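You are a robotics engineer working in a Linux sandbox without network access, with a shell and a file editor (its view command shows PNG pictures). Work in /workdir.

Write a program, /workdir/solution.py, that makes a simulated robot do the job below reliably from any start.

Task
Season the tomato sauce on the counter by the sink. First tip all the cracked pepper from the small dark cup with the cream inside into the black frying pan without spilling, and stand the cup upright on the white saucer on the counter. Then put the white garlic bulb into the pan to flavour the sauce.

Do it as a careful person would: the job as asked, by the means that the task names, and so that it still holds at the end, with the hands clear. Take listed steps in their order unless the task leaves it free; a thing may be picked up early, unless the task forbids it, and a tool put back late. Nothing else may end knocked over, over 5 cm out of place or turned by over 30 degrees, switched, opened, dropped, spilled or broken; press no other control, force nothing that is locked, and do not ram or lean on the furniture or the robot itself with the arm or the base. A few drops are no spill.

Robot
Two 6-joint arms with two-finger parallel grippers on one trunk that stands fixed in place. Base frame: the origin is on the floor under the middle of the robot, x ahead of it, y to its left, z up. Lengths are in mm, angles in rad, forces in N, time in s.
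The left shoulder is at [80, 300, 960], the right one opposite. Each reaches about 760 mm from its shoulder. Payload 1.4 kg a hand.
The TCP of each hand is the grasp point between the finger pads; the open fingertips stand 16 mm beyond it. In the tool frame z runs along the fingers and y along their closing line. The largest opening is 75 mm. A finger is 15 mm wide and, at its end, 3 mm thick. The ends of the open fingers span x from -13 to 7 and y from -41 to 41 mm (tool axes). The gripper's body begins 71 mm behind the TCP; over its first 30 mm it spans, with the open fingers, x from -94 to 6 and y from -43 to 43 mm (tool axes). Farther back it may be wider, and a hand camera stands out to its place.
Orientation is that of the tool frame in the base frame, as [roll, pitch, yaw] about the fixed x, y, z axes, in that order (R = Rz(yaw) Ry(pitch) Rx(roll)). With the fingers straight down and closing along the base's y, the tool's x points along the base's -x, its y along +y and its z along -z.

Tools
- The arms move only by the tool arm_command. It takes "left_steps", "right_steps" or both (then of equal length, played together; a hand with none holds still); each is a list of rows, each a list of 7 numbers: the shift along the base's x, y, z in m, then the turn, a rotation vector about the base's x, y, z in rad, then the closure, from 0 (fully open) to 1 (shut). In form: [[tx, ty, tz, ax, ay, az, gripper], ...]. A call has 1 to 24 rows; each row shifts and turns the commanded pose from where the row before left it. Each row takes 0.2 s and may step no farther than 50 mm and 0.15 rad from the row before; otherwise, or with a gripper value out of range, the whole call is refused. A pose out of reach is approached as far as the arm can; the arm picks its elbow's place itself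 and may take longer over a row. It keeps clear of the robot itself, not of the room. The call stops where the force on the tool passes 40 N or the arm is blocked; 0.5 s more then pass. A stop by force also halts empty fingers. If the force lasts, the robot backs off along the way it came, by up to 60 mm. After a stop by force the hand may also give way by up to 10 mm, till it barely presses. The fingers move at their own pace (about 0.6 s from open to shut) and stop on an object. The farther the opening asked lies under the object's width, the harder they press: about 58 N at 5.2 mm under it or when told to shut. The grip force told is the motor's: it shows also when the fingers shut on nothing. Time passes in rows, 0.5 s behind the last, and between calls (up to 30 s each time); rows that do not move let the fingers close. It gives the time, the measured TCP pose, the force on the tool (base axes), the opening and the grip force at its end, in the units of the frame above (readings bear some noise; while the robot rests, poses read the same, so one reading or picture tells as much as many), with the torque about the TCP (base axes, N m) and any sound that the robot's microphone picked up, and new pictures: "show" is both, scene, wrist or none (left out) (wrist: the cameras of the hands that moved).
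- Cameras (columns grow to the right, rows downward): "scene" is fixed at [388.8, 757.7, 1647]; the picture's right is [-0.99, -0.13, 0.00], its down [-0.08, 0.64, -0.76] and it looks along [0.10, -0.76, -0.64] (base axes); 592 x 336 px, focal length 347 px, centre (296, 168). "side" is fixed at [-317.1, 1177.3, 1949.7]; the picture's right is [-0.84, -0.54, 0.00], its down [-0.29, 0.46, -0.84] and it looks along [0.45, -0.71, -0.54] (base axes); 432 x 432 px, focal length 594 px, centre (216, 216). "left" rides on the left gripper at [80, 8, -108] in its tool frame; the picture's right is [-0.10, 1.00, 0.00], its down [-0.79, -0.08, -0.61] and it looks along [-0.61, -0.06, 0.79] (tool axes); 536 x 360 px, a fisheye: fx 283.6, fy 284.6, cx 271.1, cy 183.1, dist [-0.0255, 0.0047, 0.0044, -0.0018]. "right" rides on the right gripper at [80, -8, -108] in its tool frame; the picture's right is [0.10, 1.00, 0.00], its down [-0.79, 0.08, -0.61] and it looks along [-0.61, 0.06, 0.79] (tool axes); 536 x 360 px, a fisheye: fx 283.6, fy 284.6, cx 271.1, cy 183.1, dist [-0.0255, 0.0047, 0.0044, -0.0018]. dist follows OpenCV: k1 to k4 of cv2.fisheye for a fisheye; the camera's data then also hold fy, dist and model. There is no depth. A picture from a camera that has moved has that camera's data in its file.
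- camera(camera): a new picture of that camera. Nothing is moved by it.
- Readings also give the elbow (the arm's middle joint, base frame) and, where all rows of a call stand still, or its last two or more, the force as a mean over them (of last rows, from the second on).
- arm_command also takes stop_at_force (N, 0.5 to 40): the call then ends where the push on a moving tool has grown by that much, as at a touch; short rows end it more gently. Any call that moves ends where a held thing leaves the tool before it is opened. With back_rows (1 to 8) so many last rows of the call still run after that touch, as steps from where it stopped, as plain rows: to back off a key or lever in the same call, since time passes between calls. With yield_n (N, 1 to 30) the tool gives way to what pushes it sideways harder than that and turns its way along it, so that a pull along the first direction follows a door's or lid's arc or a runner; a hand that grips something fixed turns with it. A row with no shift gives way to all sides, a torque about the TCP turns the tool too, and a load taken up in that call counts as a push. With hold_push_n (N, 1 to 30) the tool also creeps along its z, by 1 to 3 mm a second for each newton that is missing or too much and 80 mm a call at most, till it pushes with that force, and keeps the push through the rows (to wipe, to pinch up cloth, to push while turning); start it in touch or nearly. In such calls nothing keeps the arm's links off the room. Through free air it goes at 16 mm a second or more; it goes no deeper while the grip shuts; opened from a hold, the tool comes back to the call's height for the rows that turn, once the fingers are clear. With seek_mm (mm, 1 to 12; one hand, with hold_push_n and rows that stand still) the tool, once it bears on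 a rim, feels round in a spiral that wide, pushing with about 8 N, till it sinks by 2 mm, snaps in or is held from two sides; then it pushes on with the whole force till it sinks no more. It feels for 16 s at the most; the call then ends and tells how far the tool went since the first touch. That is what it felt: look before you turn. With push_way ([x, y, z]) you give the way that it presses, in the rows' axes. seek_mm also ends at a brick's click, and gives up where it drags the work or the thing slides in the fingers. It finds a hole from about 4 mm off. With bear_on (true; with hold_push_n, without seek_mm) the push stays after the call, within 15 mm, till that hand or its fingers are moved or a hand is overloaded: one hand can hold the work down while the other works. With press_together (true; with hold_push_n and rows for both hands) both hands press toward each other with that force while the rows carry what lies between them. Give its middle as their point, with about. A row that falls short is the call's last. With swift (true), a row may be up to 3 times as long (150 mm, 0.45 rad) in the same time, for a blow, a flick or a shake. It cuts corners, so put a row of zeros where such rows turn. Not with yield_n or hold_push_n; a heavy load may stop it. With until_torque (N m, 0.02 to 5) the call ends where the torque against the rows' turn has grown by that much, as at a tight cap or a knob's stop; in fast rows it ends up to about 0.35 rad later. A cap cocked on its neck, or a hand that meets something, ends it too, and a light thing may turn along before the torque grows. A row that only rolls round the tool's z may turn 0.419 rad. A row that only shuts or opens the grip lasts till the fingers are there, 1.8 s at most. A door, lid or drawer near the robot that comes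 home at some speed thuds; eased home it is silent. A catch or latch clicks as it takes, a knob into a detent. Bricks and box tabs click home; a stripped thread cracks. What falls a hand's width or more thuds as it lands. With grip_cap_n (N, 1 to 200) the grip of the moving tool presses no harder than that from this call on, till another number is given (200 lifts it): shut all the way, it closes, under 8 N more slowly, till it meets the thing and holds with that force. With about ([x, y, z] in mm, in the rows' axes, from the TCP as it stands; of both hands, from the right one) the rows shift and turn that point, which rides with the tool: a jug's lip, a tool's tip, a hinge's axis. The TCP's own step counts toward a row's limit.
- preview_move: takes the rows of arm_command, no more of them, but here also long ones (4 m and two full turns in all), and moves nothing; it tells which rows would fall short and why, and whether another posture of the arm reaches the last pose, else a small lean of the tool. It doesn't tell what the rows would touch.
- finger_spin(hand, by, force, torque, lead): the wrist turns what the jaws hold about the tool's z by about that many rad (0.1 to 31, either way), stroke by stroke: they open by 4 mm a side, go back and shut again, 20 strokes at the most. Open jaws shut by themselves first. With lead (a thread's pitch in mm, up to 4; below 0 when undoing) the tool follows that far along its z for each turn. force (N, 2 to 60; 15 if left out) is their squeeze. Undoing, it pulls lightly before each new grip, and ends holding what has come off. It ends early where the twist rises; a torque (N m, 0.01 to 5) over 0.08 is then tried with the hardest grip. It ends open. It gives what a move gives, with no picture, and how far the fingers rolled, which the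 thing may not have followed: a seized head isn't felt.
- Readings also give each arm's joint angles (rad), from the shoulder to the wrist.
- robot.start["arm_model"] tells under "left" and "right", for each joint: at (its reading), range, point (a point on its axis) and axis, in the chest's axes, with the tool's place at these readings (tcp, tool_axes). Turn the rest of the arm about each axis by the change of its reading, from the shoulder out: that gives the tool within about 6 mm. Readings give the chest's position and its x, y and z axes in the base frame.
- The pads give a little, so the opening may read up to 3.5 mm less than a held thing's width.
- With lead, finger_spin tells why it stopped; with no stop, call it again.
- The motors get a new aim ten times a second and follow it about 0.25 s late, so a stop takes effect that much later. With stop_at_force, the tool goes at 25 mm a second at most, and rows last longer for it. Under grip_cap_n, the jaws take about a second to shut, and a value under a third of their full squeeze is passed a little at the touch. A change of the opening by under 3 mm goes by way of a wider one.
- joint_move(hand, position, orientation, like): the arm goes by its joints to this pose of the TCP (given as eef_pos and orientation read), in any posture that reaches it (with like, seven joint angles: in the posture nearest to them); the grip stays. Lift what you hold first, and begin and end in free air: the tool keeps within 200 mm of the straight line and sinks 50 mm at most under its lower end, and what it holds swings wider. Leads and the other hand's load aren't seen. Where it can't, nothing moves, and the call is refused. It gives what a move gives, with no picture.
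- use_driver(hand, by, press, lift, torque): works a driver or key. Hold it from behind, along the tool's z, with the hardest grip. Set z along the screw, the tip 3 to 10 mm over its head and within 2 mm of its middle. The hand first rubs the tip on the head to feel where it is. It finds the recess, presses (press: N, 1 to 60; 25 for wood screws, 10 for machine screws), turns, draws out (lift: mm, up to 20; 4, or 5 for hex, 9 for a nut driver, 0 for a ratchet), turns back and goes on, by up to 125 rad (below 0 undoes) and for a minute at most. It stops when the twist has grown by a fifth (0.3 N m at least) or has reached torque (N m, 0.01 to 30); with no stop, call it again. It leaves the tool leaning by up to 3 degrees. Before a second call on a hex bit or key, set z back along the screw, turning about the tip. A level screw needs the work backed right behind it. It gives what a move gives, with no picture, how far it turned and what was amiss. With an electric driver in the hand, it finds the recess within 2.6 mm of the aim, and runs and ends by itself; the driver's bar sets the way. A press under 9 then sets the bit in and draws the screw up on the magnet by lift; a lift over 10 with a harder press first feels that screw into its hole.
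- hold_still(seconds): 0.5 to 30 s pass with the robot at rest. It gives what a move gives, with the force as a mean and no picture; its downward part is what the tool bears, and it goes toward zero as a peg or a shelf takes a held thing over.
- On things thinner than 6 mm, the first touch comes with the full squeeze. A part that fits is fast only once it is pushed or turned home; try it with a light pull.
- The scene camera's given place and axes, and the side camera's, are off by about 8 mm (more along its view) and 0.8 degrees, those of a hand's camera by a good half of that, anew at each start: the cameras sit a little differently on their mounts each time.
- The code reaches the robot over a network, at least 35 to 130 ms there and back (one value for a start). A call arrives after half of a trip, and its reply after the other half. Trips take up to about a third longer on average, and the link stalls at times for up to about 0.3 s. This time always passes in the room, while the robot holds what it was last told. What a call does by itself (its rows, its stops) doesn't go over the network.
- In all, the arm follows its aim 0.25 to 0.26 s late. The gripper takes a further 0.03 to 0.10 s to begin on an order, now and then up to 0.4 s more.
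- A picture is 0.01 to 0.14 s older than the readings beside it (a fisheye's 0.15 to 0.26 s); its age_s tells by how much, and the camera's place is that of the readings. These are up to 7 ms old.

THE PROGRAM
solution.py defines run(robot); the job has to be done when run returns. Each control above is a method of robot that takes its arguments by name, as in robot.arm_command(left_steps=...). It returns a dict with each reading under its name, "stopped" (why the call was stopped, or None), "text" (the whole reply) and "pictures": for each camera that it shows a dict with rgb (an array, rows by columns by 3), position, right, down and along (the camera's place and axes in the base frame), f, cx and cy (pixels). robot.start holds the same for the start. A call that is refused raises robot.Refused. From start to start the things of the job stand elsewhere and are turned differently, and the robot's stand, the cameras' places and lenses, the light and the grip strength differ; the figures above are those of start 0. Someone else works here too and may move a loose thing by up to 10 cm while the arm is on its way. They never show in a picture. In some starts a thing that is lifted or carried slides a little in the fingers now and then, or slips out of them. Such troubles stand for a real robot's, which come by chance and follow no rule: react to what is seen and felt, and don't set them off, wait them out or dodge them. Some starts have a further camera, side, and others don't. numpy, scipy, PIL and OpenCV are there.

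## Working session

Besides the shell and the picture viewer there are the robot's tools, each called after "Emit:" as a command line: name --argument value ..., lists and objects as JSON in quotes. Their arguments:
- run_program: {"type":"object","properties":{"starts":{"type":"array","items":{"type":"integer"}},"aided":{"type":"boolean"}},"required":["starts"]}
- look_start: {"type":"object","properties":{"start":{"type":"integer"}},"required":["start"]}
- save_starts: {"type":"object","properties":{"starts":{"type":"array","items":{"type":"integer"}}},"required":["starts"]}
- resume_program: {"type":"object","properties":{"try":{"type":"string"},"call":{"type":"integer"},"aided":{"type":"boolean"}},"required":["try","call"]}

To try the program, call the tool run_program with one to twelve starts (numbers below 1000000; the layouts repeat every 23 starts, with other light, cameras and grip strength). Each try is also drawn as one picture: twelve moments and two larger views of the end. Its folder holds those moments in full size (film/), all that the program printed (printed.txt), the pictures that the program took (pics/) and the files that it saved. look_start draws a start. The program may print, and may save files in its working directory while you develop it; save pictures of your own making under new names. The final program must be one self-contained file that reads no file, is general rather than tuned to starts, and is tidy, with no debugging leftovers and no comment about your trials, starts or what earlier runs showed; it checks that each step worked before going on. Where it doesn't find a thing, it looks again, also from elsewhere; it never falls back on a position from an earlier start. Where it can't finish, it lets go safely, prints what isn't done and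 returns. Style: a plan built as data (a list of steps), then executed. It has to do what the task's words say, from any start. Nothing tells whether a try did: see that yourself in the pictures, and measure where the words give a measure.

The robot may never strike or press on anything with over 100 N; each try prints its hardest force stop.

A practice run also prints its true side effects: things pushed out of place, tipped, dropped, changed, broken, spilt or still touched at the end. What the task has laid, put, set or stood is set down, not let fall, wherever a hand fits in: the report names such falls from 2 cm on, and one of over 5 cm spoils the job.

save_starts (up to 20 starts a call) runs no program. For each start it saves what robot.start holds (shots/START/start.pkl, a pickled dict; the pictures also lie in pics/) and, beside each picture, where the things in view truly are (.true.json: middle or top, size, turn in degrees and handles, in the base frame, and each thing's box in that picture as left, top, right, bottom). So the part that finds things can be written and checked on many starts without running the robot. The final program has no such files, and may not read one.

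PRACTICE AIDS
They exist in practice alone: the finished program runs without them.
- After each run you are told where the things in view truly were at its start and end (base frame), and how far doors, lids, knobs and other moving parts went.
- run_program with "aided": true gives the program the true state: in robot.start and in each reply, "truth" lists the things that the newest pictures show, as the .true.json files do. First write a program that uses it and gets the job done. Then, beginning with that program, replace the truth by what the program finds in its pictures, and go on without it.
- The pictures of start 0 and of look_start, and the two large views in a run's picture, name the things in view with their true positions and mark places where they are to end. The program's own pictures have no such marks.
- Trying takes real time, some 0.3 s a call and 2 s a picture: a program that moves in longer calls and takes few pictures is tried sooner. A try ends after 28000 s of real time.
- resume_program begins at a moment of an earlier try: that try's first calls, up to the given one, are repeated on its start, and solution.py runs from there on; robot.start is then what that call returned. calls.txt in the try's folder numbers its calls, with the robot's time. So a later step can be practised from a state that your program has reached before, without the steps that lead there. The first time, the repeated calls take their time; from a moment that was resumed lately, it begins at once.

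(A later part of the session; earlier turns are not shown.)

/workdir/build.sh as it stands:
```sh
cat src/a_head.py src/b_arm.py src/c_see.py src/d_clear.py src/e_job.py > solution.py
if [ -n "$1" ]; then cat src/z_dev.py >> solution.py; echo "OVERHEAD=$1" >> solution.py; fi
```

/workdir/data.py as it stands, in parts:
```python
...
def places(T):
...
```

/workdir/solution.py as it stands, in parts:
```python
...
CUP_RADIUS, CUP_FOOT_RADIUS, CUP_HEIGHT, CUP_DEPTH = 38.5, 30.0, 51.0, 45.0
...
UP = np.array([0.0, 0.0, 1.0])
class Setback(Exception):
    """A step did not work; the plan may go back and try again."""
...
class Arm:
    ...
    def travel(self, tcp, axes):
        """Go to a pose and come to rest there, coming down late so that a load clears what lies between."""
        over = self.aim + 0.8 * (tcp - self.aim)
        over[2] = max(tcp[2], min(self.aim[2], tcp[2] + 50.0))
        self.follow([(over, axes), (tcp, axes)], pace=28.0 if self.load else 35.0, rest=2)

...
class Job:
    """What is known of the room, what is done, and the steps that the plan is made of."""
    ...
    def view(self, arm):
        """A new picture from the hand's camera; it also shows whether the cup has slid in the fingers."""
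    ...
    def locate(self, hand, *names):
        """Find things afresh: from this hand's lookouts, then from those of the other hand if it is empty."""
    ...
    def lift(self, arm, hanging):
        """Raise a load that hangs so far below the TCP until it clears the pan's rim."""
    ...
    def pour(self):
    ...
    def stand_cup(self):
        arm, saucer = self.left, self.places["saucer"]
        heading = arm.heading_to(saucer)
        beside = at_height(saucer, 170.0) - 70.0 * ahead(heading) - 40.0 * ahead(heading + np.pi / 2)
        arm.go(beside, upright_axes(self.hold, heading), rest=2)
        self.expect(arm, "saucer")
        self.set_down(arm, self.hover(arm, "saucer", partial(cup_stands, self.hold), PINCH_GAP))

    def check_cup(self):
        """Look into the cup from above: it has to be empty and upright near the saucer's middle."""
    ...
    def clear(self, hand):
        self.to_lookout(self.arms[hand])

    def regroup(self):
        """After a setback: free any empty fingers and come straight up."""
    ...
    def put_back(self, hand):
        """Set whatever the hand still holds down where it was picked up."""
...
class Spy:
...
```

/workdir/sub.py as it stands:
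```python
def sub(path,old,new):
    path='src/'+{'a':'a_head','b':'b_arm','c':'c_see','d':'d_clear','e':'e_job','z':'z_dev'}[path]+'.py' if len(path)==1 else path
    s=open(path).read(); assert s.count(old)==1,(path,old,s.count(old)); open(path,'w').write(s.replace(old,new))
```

Emit:
run_program --starts '[1,2,10,124,120,118,19,14]' --aided true

```text
start 1: the program ran to its end; ended at 191 s after 141 calls; force stops 0; side effects: none; picture: runs/012_start1/film.png
truly, at the start (base frame, mm): pepper cup middle [660.0, 208.0, 895.0], turned -90.0 degrees; frying pan middle [690.0, -82.0, 928.0], turned -35.0 degrees; saucer middle [510.0, 258.0, 882.0], turned -90.0 degrees; garlic bulb middle [570.0, -222.0, 896.0], turned -90.0 degrees; dishwasher start button middle [412.0, -280.0, 751.0], slid to -0.0 (shut 0.0, open 2.0); dishwasher power button middle [412.0, 60.0, 751.0], slid to -0.0 (shut 0.0, open 2.0); lower oven mode dial middle [384.0, -579.0, 989.0], turned to 0.0 degrees (shut 0.0, open 270.0); dishwasher program dial middle [403.0, 0.0, 757.0], turned to 0.0 degrees (shut 0.0, open 240.0); sponge middle [750.0, 330.0, 886.0]
truly, at the end (base frame, mm): pepper cup middle [655.0, 223.0, 895.0], turned 167.0 degrees; frying pan middle [690.0, -82.0, 928.0], turned -35.0 degrees; saucer middle [509.0, 258.0, 882.0], turned -90.0 degrees; garlic bulb middle [570.0, -222.0, 896.0], turned -90.0 degrees; sponge middle [750.0, 330.0, 886.0]; dishwasher start button middle [412.0, -280.0, 751.0], slid to -0.0 (shut 0.0, open 2.0); lower oven mode dial middle [384.0, -579.0, 989.0], turned to 0.0 degrees (shut 0.0, open 270.0); dish soap pump middle [940.0, 218.0, 1045.0], slid to -0.0 (shut 0.0, open 13.0); dish soap bottle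 middle [950.0, 218.0, 941.0], turned -90.0 degrees; dishwasher program dial middle [403.0, 0.0, 757.0], turned to 0.0 degrees (shut 0.0, open 240.0); dishwasher power button middle [412.0, 60.0, 751.0], slid to -0.0 (shut 0.0, open 2.0)
truly, parts that move: dishwasher start button slides from 0 (shut) to 2 (open) mm: -0 at the start, -0 to -0 on the way, -0 at the end; dishwasher power button slides from 0 (shut) to 2 (open) mm: -0 at the start, -0 to -0 on the way, -0 at the end; lower oven mode dial turns from 0 (shut) to 270 (open) degrees: 0 at the start, 0 to 0 on the way, 0 at the end; dishwasher program dial turns from 0 (shut) to 240 (open) degrees: 0 at the start, 0 to 0 on the way, 0 at the end; dish soap pump slides from 0 (shut) to 13 (open) mm: -0 at the start, -0 to -0 on the way, -0 at the end
base 8.5-0.3 | deep 11.2-0.0 | shal 6.5-0.0 | soft 9.8-1.0 | lean 10.8-0.8 | bank 8.2-0.2 | flat 8.5-0.0 | base2 9.0-0.5

start 2: the program ran to its end; ended at 199 s after 152 calls; force stops 0; side effects: none; picture: runs/012_start2/film.png
truly, at the start (base frame, mm): pepper cup middle [597.0, 177.0, 895.0], turned 101.0 degrees; frying pan middle [627.0, -170.0, 928.0], turned -35.0 degrees; saucer middle [447.0, 170.0, 882.0], turned -90.0 degrees; garlic bulb middle [507.0, -310.0, 896.0], turned -90.0 degrees; dishwasher start button middle [412.0, -330.0, 751.0], slid to -0.0 (shut 0.0, open 2.0); dishwasher program dial middle [403.0, -50.0, 757.0], turned to 0.0 degrees (shut 0.0, open 240.0); dishwasher power button middle [412.0, 10.0, 751.0], slid to -0.0 (shut 0.0, open 2.0); lower oven mode dial middle [384.0, -629.0, 989.0], turned to 0.0 degrees (shut 0.0, open 270.0); sponge middle [750.0, 280.0, 886.0]
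truly, at the end (base frame, mm): pepper cup middle [581.0, 172.0, 895.0], turned 145.0 degrees; frying pan middle [627.0, -170.0, 928.0], turned -35.0 degrees; saucer middle [445.0, 170.0, 882.0], turned -91.0 degrees; garlic bulb middle [507.0, -310.0, 896.0], turned -90.0 degrees; dishwasher start button middle [412.0, -330.0, 751.0], slid to -0.0 (shut 0.0, open 2.0); sponge middle [750.0, 280.0, 886.0]; dishwasher program dial middle [403.0, -50.0, 757.0], turned to 0.0 degrees (shut 0.0, open 240.0); dish soap bottle middle [887.0, 130.0, 941.0], turned -90.0 degrees; dish soap pump middle [877.0, 130.0, 1045.0], slid to -0.0 (shut 0.0, open 13.0); dishwasher power button middle [412.0, 10.0, 751.0], slid to -0.0 (shut 0.0, open 2.0); lower oven mode dial middle [384.0, -629.0, 989.0], turned to 0.0 degrees (shut 0.0, open 270.0)
truly, parts that move: dishwasher start button slides from 0 (shut) to 2 (open) mm: -0 at the start, -0 to -0 on the way, -0 at the end; dishwasher program dial turns from 0 (shut) to 240 (open) degrees: 0 at the start, 0 to 0 on the way, 0 at the end; dishwasher power button slides from 0 (shut) to 2 (open) mm: -0 at the start, -0 to -0 on the way, -0 at the end; lower oven mode dial turns from 0 (shut) to 270 (open) degrees: 0 at the start, 0 to 0 on the way, 0 at the end; dish soap pump slides from 0 (shut) to 13 (open) mm: -0 at the start, -0 to -0 on the way, -0 at the end
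base 9.4-0.2 | deep 10.4-0.0 | shal 7.1-0.0 | soft 8.8-0.0 | lean 10.9-0.0 | bank 7.3-0.2 | flat 8.0-0.3 | base2 8.2-0.2

start 10: the program ran to its end; ended at 180 s after 137 calls; force stops 0; side effects: none; picture: runs/012_start10/film.png
truly, at the start (base frame, mm): pepper cup middle [538.0, 214.0, 895.0], turned -87.0 degrees; frying pan middle [554.0, -170.0, 928.0], turned -35.0 degrees; saucer middle [374.0, 170.0, 882.0], turned -90.0 degrees; garlic bulb middle [434.0, -310.0, 896.0], turned -90.0 degrees; sponge middle [650.0, 280.0, 886.0]; dishwasher program dial middle [303.0, -50.0, 757.0], turned to 0.0 degrees (shut 0.0, open 240.0)
truly, at the end (base frame, mm): pepper cup middle [527.0, 230.0, 895.0], turned -141.0 degrees; frying pan middle [554.0, -170.0, 928.0], turned -35.0 degrees; saucer middle [374.0, 170.0, 882.0], turned -90.0 degrees; garlic bulb middle [434.0, -310.0, 896.0], turned -90.0 degrees; sponge middle [650.0, 280.0, 886.0]; dish soap pump middle [804.0, 130.0, 1045.0], slid to -0.0 (shut 0.0, open 13.0); dish soap bottle middle [814.0, 130.0, 941.0], turned -90.0 degrees; dishwasher program dial middle [303.0, -50.0, 757.0], turned to 0.0 degrees (shut 0.0, open 240.0)
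truly, parts that move: dishwasher program dial turns from 0 (shut) to 240 (open) degrees: 0 at the start, 0 to 0 on the way, 0 at the end; dish soap pump slides from 0 (shut) to 13 (open) mm: -0 at the start, -0 to -0 on the way, -0 at the end
base 7.0-0.2 | deep 9.6-0.2 | shal 5.7-0.0 | soft 8.1-0.3 | lean 8.6-0.3 | bank 6.8-0.0 | flat 8.1-1.1 | base2 7.3-0.3

start 124: the program ran to its end; ended at 183 s after 151 calls; force stops 0; side effects: none; picture: runs/012_start124/film.png
truly, at the start (base frame, mm): pepper cup middle [660.0, 176.0, 895.0], turned -90.0 degrees; frying pan middle [690.0, -114.0, 928.0], turned -35.0 degrees; saucer middle [510.0, 226.0, 882.0], turned -90.0 degrees; garlic bulb middle [575.0, -263.0, 896.0], turned -90.0 degrees; dishwasher start button middle [412.0, -330.0, 751.0], slid to -0.0 (shut 0.0, open 2.0); dishwasher program dial middle [403.0, -50.0, 757.0], turned to 0.0 degrees (shut 0.0, open 240.0); dishwasher power button middle [412.0, 10.0, 751.0], slid to -0.0 (shut 0.0, open 2.0); lower oven mode dial middle [384.0, -629.0, 989.0], turned to 0.0 degrees (shut 0.0, open 270.0); sponge middle [750.0, 280.0, 886.0]
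truly, at the end (base frame, mm): pepper cup middle [645.0, 172.0, 895.0], turned -39.0 degrees; frying pan middle [690.0, -114.0, 928.0], turned -35.0 degrees; saucer middle [510.0, 226.0, 882.0], turned -90.0 degrees; garlic bulb middle [575.0, -263.0, 896.0], turned -90.0 degrees; sponge middle [750.0, 280.0, 886.0]; dishwasher start button middle [412.0, -330.0, 751.0], slid to -0.0 (shut 0.0, open 2.0); dishwasher program dial middle [403.0, -50.0, 757.0], turned to 0.0 degrees (shut 0.0, open 240.0); dish soap pump middle [940.0, 186.0, 1045.0], slid to -0.0 (shut 0.0, open 13.0); dish soap bottle middle [950.0, 186.0, 941.0], turned -90.0 degrees; lower oven mode dial middle [384.0, -629.0, 989.0], turned to 0.0 degrees (shut 0.0, open 270.0); dishwasher power button middle [412.0, 10.0, 751.0], slid to -0.0 (shut 0.0, open 2.0)
truly, parts that move: dishwasher start button slides from 0 (shut) to 2 (open) mm: -0 at the start, -0 to -0 on the way, -0 at the end; dishwasher program dial turns from 0 (shut) to 240 (open) degrees: 0 at the start, 0 to 0 on the way, 0 at the end; dishwasher power button slides from 0 (shut) to 2 (open) mm: -0 at the start, -0 to -0 on the way, -0 at the end; lower oven mode dial turns from 0 (shut) to 270 (open) degrees: 0 at the start, 0 to 0 on the way, 0 at the end; dish soap pump slides from 0 (shut) to 13 (open) mm: -0 at the start, -0 to -0 on the way, -0 at the end
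base 6.4-0.0 | deep 8.6-0.2 | shal 6.6-0.0 | soft 8.1-0.4 | lean 9.9-0.2 | bank 7.0-0.0 | flat 7.5-0.7 | base2 7.7-0.2

start 120: the program ran to its end; ended at 208 s after 161 calls; force stops 0; side effects: none; picture: runs/012_start120/film.png
truly, at the start (base frame, mm): pepper cup middle [660.0, 184.0, 895.0], turned -90.0 degrees; frying pan middle [690.0, -106.0, 928.0], turned -35.0 degrees; saucer middle [510.0, 234.0, 882.0], turned -90.0 degrees; garlic bulb middle [580.0, -263.0, 896.0], turned -90.0 degrees; dishwasher start button middle [412.0, -330.0, 751.0], slid to -0.0 (shut 0.0, open 2.0); dishwasher program dial middle [403.0, -50.0, 757.0], turned to 0.0 degrees (shut 0.0, open 240.0); dishwasher power button middle [412.0, 10.0, 751.0], slid to -0.0 (shut 0.0, open 2.0); sponge middle [750.0, 280.0, 886.0]
truly, at the end (base frame, mm): pepper cup middle [648.0, 182.0, 895.0], turned -30.0 degrees; frying pan middle [690.0, -106.0, 928.0], turned -35.0 degrees; saucer middle [510.0, 234.0, 882.0], turned -90.0 degrees; garlic bulb middle [580.0, -263.0, 896.0], turned -90.0 degrees; sponge middle [750.0, 280.0, 886.0]; dishwasher start button middle [412.0, -330.0, 751.0], slid to -0.0 (shut 0.0, open 2.0); dishwasher program dial middle [403.0, -50.0, 757.0], turned to 0.0 degrees (shut 0.0, open 240.0); dish soap pump middle [940.0, 194.0, 1045.0], slid to -0.0 (shut 0.0, open 13.0); dish soap bottle middle [950.0, 194.0, 941.0], turned -90.0 degrees; dishwasher power button middle [412.0, 10.0, 751.0], slid to -0.0 (shut 0.0, open 2.0)
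truly, parts that move: dishwasher start button slides from 0 (shut) to 2 (open) mm: -0 at the start, -0 to -0 on the way, -0 at the end; dishwasher program dial turns from 0 (shut) to 240 (open) degrees: 0 at the start, 0 to 0 on the way, 0 at the end; dishwasher power button slides from 0 (shut) to 2 (open) mm: -0 at the start, -0 to -0 on the way, -0 at the end; dish soap pump slides from 0 (shut) to 13 (open) mm: -0 at the start, -0 to -0 on the way, -0 at the end
base 8.0-0.2 | deep 11.6-0.2 | shal 6.9-0.1 | soft 8.1-0.2 | lean 10.3-0.6 | bank 7.5-0.0 | flat 7.8-0.1 | base2 8.2-0.1

start 118: the program ran to its end; ended at 188 s after 134 calls; force stops 0; side effects: none; picture: runs/012_start118/film.png
truly, at the start (base frame, mm): pepper cup middle [610.0, 175.0, 895.0], turned -90.0 degrees; frying pan middle [640.0, -115.0, 928.0], turned -35.0 degrees; saucer middle [460.0, 225.0, 882.0], turned -90.0 degrees; garlic bulb middle [525.0, -264.0, 896.0], turned -90.0 degrees; dishwasher start button middle [362.0, -330.0, 751.0], slid to -0.0 (shut 0.0, open 2.0); dishwasher program dial middle [353.0, -50.0, 757.0], turned to 0.0 degrees (shut 0.0, open 240.0); dishwasher power button middle [362.0, 10.0, 751.0], slid to -0.0 (shut 0.0, open 2.0); sponge middle [700.0, 280.0, 886.0]
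truly, at the end (base frame, mm): pepper cup middle [609.0, 171.0, 895.0], turned -55.0 degrees; frying pan middle [640.0, -115.0, 928.0], turned -35.0 degrees; saucer middle [460.0, 225.0, 882.0], turned -90.0 degrees; garlic bulb middle [525.0, -264.0, 896.0], turned -90.0 degrees; sponge middle [700.0, 280.0, 886.0]; dishwasher start button middle [362.0, -330.0, 751.0], slid to -0.0 (shut 0.0, open 2.0); dish soap pump middle [890.0, 185.0, 1045.0], slid to -0.0 (shut 0.0, open 13.0); dish soap bottle middle [900.0, 185.0, 941.0], turned -90.0 degrees; lower oven mode dial middle [334.0, -629.0, 989.0], turned to 0.0 degrees (shut 0.0, open 270.0); dishwasher program dial middle [353.0, -50.0, 757.0], turned to 0.0 degrees (shut 0.0, open 240.0); dishwasher power button middle [362.0, 10.0, 751.0], slid to -0.0 (shut 0.0, open 2.0)
truly, parts that move: dishwasher start button slides from 0 (shut) to 2 (open) mm: -0 at the start, -0 to -0 on the way, -0 at the end; dishwasher program dial turns from 0 (shut) to 240 (open) degrees: 0 at the start, 0 to 0 on the way, 0 at the end; dishwasher power button slides from 0 (shut) to 2 (open) mm: -0 at the start, -0 to -0 on the way, -0 at the end; dish soap pump slides from 0 (shut) to 13 (open) mm: -0 at the start, -0 to -0 on the way, -0 at the end; lower oven mode dial turns from 0 (shut) to 270 (open) degrees: 0 at the start, 0 to 0 on the way, 0 at the end
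flat the cup slipped out of the fingers
deep the cup slipped out of the fingers
base 8.2-0.4 | deep 11.0-11.0 | shal 7.3-0.8 | soft 9.4-0.5 | lean 11.0-0.1 | bank 8.5-0.1 | flat 8.3-8.3 | base2 8.2-0.4

start 19: the program ran to its end; ended at 198 s after 149 calls; force stops 0; side effects: none; picture: runs/012_start19/film.png
truly, at the start (base frame, mm): pepper cup middle [634.0, 178.0, 895.0], turned 165.0 degrees; frying pan middle [630.0, -170.0, 928.0], turned -35.0 degrees; saucer middle [450.0, 170.0, 882.0], turned -90.0 degrees; garlic bulb middle [510.0, -310.0, 896.0], turned -90.0 degrees; dishwasher start button middle [412.0, -330.0, 751.0], slid to -0.0 (shut 0.0, open 2.0); dishwasher program dial middle [403.0, -50.0, 757.0], turned to 0.0 degrees (shut 0.0, open 240.0); dishwasher power button middle [412.0, 10.0, 751.0], slid to -0.0 (shut 0.0, open 2.0); sponge middle [750.0, 280.0, 886.0]
truly, at the end (base frame, mm): pepper cup middle [626.0, 203.0, 895.0], turned -71.0 degrees; frying pan middle [630.0, -170.0, 928.0], turned -35.0 degrees; saucer middle [450.0, 170.0, 882.0], turned -90.0 degrees; garlic bulb middle [510.0, -310.0, 896.0], turned -90.0 degrees; sponge middle [750.0, 280.0, 886.0]; dishwasher start button middle [412.0, -330.0, 751.0], slid to -0.0 (shut 0.0, open 2.0); dish soap bottle middle [890.0, 130.0, 941.0], turned -90.0 degrees; dish soap pump middle [880.0, 130.0, 1045.0], slid to -0.0 (shut 0.0, open 13.0); lower oven mode dial middle [384.0, -629.0, 989.0], turned to 0.0 degrees (shut 0.0, open 270.0); dishwasher program dial middle [403.0, -50.0, 757.0], turned to 0.0 degrees (shut 0.0, open 240.0); dishwasher power button middle [412.0, 10.0, 751.0], slid to -0.0 (shut 0.0, open 2.0)
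truly, parts that move: dishwasher start button slides from 0 (shut) to 2 (open) mm: -0 at the start, -0 to -0 on the way, -0 at the end; dishwasher program dial turns from 0 (shut) to 240 (open) degrees: 0 at the start, 0 to 0 on the way, 0 at the end; dishwasher power button slides from 0 (shut) to 2 (open) mm: -0 at the start, -0 to -0 on the way, -0 at the end; dish soap pump slides from 0 (shut) to 13 (open) mm: -0 at the start, -0 to -0 on the way, -0 at the end; lower oven mode dial turns from 0 (shut) to 270 (open) degrees: 0 at the start, 0 to 0 on the way, 0 at the end
lean the cup slipped out of the fingers
base 7.1-0.2 | deep 8.6-0.0 | shal 6.5-0.2 | soft 8.8-1.0 | lean 8.4-8.4 | bank 7.8-0.0 | flat 7.1-0.0 | base2 8.0-0.2

start 14: the program ran to its end; ended at 187 s after 147 calls; force stops 0; side effects: none; picture: runs/012_start14/film.png
truly, at the start (base frame, mm): pepper cup middle [592.0, 295.0, 895.0], turned 6.0 degrees; frying pan middle [596.0, -70.0, 928.0], turned -35.0 degrees; saucer middle [416.0, 270.0, 882.0], turned -90.0 degrees; garlic bulb middle [476.0, -210.0, 896.0], turned -90.0 degrees; dishwasher start button middle [362.0, -230.0, 751.0], slid to -0.0 (shut 0.0, open 2.0); dishwasher power button middle [362.0, 110.0, 751.0], slid to -0.0 (shut 0.0, open 2.0); dishwasher program dial middle [353.0, 50.0, 757.0], turned to 0.0 degrees (shut 0.0, open 240.0); lower oven mode dial middle [334.0, -529.0, 989.0], turned to 0.0 degrees (shut 0.0, open 270.0); sponge middle [700.0, 380.0, 886.0]
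truly, at the end (base frame, mm): pepper cup middle [582.0, 296.0, 895.0], turned -2.0 degrees; frying pan middle [596.0, -70.0, 928.0], turned -35.0 degrees; saucer middle [416.0, 270.0, 882.0], turned -90.0 degrees; garlic bulb middle [476.0, -210.0, 896.0], turned -90.0 degrees; dishwasher start button middle [362.0, -230.0, 751.0], slid to -0.0 (shut 0.0, open 2.0); sponge middle [700.0, 380.0, 886.0]; dish soap pump middle [846.0, 230.0, 1045.0], slid to -0.0 (shut 0.0, open 13.0); dish soap bottle middle [856.0, 230.0, 941.0], turned -90.0 degrees; lower oven mode dial middle [334.0, -529.0, 989.0], turned to 0.0 degrees (shut 0.0, open 270.0); dishwasher program dial middle [353.0, 50.0, 757.0], turned to 0.0 degrees (shut 0.0, open 240.0); dishwasher power button middle [362.0, 110.0, 751.0], slid to -0.0 (shut 0.0, open 2.0)
truly, parts that move: dishwasher start button slides from 0 (shut) to 2 (open) mm: -0 at the start, -0 to -0 on the way, -0 at the end; dishwasher power button slides from 0 (shut) to 2 (open) mm: -0 at the start, -0 to -0 on the way, -0 at the end; dishwasher program dial turns from 0 (shut) to 240 (open) degrees: 0 at the start, 0 to 0 on the way, 0 at the end; lower oven mode dial turns from 0 (shut) to 270 (open) degrees: 0 at the start, 0 to 0 on the way, 0 at the end; dish soap pump slides from 0 (shut) to 13 (open) mm: -0 at the start, -0 to -0 on the way, -0 at the end
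base 7.2-0.2 | deep 8.5-0.3 | shal 6.1-0.1 | soft 7.9-0.3 | lean 9.0-0.2 | bank 7.6-0.1 | flat 7.3-0.1 | base2 7.3-0.1
```

```bash
cd /workdir; cat moves.py | head -20; python moves.py '010*' | head; python - <<'E'
import pickle,glob,numpy as np
from collections import defaultdict
T=defaultdict(list)
for r in sorted(glob.glob('runs/012*')):
    L=pickle.load(open(r+'/log.pkl','rb')); n=defaultdict(int)
    for l in L[1:]:
        a=l['args'].get('left_steps')
        if a and a[0][6]==1:
            n[l['step']]+=1; t=[t for t in l['truth'] if t['name']=='pepper cup']
            if n[l['step']]==2 and t:
                if l['left_finger_gap']>2: T[l['step']].append(t[0]['tilt'])
                else: print(r,l['step'],'slip',t[0]['centre'],t[0]['tilt'],last,l['stopped'],[x for x in l['text'].split('\n') if 'sound' in x or 'thud' in x])
            if t: last=t[0]['centre']
for k,v in T.items(): print(k,v,round(np.mean(v),1))
E
```

```text
import pickle,sys,glob,numpy as np
np.set_printoptions(precision=0,suppress=True,linewidth=200)
for r in sorted(glob.glob('runs/'+sys.argv[1])):
    log=pickle.load(open(r+'/log.pkl','rb')); P={}
    for i,l in enumerate(log):
        for t in l.get('truth',[]):
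            n=t['name']; c=np.array(t['centre'])
            free=n in('frying pan','saucer','sponge') or (n=='garlic bulb' and 'garlic' not in l.get('step',''))
            if free and n in P and np.linalg.norm(c-P[n][0])>2.5: print(r[5:],P[n][1],'->',i,l['step'],list(l['args'])[0],n,c-P[n][0],l.get('left_eef_pos'),l.get('left_ft_force'))
            P[n]=c,i
010_start118 34 -> 35 pick_cup left_steps saucer [-8.  0.  0.] [558.1, 256.1, 1004.5] [-0.8, -0.6, -3.4]
010_start119 60 -> 61 locate right_steps garlic bulb [ 1.  1. 11.] [341.3, 249.4, 1088.3] [0.9, 1.1, 0.8]
010_start119 61 -> 62 locate right_steps garlic bulb [ -1.  -1. -14.] [341.3, 249.4, 1088.3] [1.0, 0.9, 0.9]
010_start119 62 -> 63 locate right_steps garlic bulb [-4. -1.  1.] [341.3, 249.6, 1088.3] [0.6, 0.6, 1.8]
010_start119 63 -> 64 locate right_steps garlic bulb [ 1.  1. 73.] [341.3, 249.4, 1088.3] [1.1, -0.4, 1.5]
010_start119 64 -> 65 locate right_steps garlic bulb [-81. -59. 145.] [341.3, 249.4, 1088.3] [0.9, -0.8, 0.8]
010_start119 65 -> 66 locate camera garlic bulb [ 1.  1. -3.] None None
010_start119 66 -> 67 locate right_steps garlic bulb [-122.  -76.  -48.] [341.3, 249.4, 1088.3] [0.5, 0.2, 2.4]
runs/012_start118 flat slip [615.0, 205.0, 895.0] 0 [617.0, 173.0, 899.0] stopped in row 9 (left hand): the held thing left the tool; the commanded pose is now the measured one []
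runs/012_start118 deep slip [594.0, 198.0, 895.0] 0 [605.0, 175.0, 896.0] stopped in row 9 (left hand): the held thing left the tool; the commanded pose is now the measured one []
runs/012_start19 lean slip [628.0, 224.0, 895.0] 0 [636.0, 199.0, 896.0] stopped in row 8 (left hand): the held thing left the tool; the commanded pose is now the measured one []
deep [4, 3, 2, 2, 3, 3, 4] 3.0
soft [6, 3, 3, 3, 3, 4, 5, 4] 3.9
flat [10, 7, 8, 10, 9, 10, 4] 8.3
bank [1, 6, 3, 3, 3, 4, 3, 12] 4.4
lean [7, 3, 3, 2, 3, 3, 3] 3.4
base [5, 0, 4, 2, 2, 4, 4, 4] 3.1
base2 [5, 1, 4, 2, 4, 4, 5, 3] 3.5
shal [3, 2, 3, 3, 4, 3, 5, 3] 3.2
```

```bash
cd /workdir && python - <<'E'
from sub import sub
sub('a','CUP_WALL_SLOPE = 34.0, 0.09','CUP_WALL_SLOPE = 34.0, 0.115')
sub('e','''        stops = arm.aim + 35.0 * UP + 0.2 * back, at_height''','''        stops = arm.aim + 35.0 * UP, at_height''')
sub('e','''        self.view(arm)
        depth = self.hold.rim @ self.hold.axis
        if depth < 3.0:
            arm.load = None
            raise Setback("the fingers have only the cup's lip")
        self.lift(arm, CUP_HEIGHT - depth)
''','''        depth = self.pinch_depth()
        if depth < 3.0:
            arm.load = None
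            raise Setback("the fingers have only the cup's lip")
        self.lift(arm, CUP_HEIGHT - depth)
        if self.pinch_depth() < 0.0:
            self.put_back("left")
            raise Setback("the cup slid down to the fingertips")
''')
sub('e','''    def pick_cup(self):
''','''    def pinch_depth(self):
        """Look how far the TCP lies below the rim of the pinched cup."""
        self.view(self.left)
        return self.hold.rim @ self.hold.axis

    def pick_cup(self):
''')
sub('e','''            reach = self.picked_at[arm.load]
            arm.travel(reach.hover, reach.axes)
''','''            reach = self.picked_at[arm.load]
            if arm.load == "cup":
                reach = reach._replace(tcp=self.places["cup"] - reach.axes @ self.hold.rim)
            arm.travel(reach.hover, reach.axes)
''')
E
cat > src/x_spill.py <<'E'

def run(robot):
    spy=Spy(robot); job=Job(spy)
    try:
        job.locate("left","cup","saucer"); job.locate("right","pan")
        spy.step='pick'; job.pick_cup(); spy.step='back'; job.put_back('left'); job.regroup(); job.locate("left","cup"); spy.step='pick'; job.pick_cup()
        old=pouring_path
        globals()['pouring_path']=lambda a,h,p: old(a,h,p+[0,140,15])
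        spy.step='pour'; job.pour(); job.view(job.right); job.stand_cup(); job.check_cup(); job.clear('left')
    finally: pickle.dump(spy.log,open('log.pkl','wb'))
E
sh build.sh && python fake.py "range(2)" && sh build.sh 0; cat src/x_spill.py >> solution.py; python -c "import solution"
```

```text
0 w-410 |646,215 s-3 l41 c21 $2 |463,281 s-5 l41 c7 $0 |534,-308 s-69 l22 c14 $9 |513,-116 s0 l23 c28 $0 288 44 14 0.8
1 w-360 |669,241 s-3 l41 c21 $2 |512,291 s-4 l41 c7 $0 |568,-223 s34 l30 c18 $6 |537,-40 s0 l29 c29 $3 272 44 14 0.8
```

Emit:
run_program --starts '[120]' --aided true

```text
start 120: the program ran to its end; ended at 97 s after 63 calls; force stops 0; side effects: something was spilt; picture: runs/013_start120/film.png
truly, at the start (base frame, mm): pepper cup middle [660.0, 184.0, 895.0], turned -90.0 degrees; frying pan middle [690.0, -106.0, 928.0], turned -35.0 degrees; saucer middle [510.0, 234.0, 882.0], turned -90.0 degrees; garlic bulb middle [580.0, -263.0, 896.0], turned -90.0 degrees; dishwasher start button middle [412.0, -330.0, 751.0], slid to -0.0 (shut 0.0, open 2.0); dishwasher program dial middle [403.0, -50.0, 757.0], turned to 0.0 degrees (shut 0.0, open 240.0); dishwasher power button middle [412.0, 10.0, 751.0], slid to -0.0 (shut 0.0, open 2.0); sponge middle [750.0, 280.0, 886.0]
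truly, at the end (base frame, mm): pepper cup middle [504.0, 238.0, 909.0], turned -76.0 degrees; frying pan middle [690.0, -106.0, 928.0], turned -35.0 degrees; saucer middle [510.0, 234.0, 882.0], turned -90.0 degrees; garlic bulb middle [580.0, -263.0, 896.0], turned -90.0 degrees; dishwasher start button middle [412.0, -330.0, 751.0], slid to -0.0 (shut 0.0, open 2.0); dishwasher program dial middle [403.0, -50.0, 757.0], turned to 0.0 degrees (shut 0.0, open 240.0); dishwasher power button middle [412.0, 10.0, 751.0], slid to -0.0 (shut 0.0, open 2.0)
truly, parts that move: dishwasher start button slides from 0 (shut) to 2 (open) mm: -0 at the start, -0 to -0 on the way, -0 at the end; dishwasher program dial turns from 0 (shut) to 240 (open) degrees: 0 at the start, 0 to 0 on the way, 0 at the end; dishwasher power button slides from 0 (shut) to 2 (open) mm: -0 at the start, -0 to -0 on the way, -0 at the end; dish soap pump slides from 0 (shut) to 13 (open) mm: -0 at the start, -0 to -0 on the way, -0 at the end; lower oven mode dial turns from 0 (shut) to 270 (open) degrees: 0 at the start, 0 to 0 on the way, 0 at the end
```

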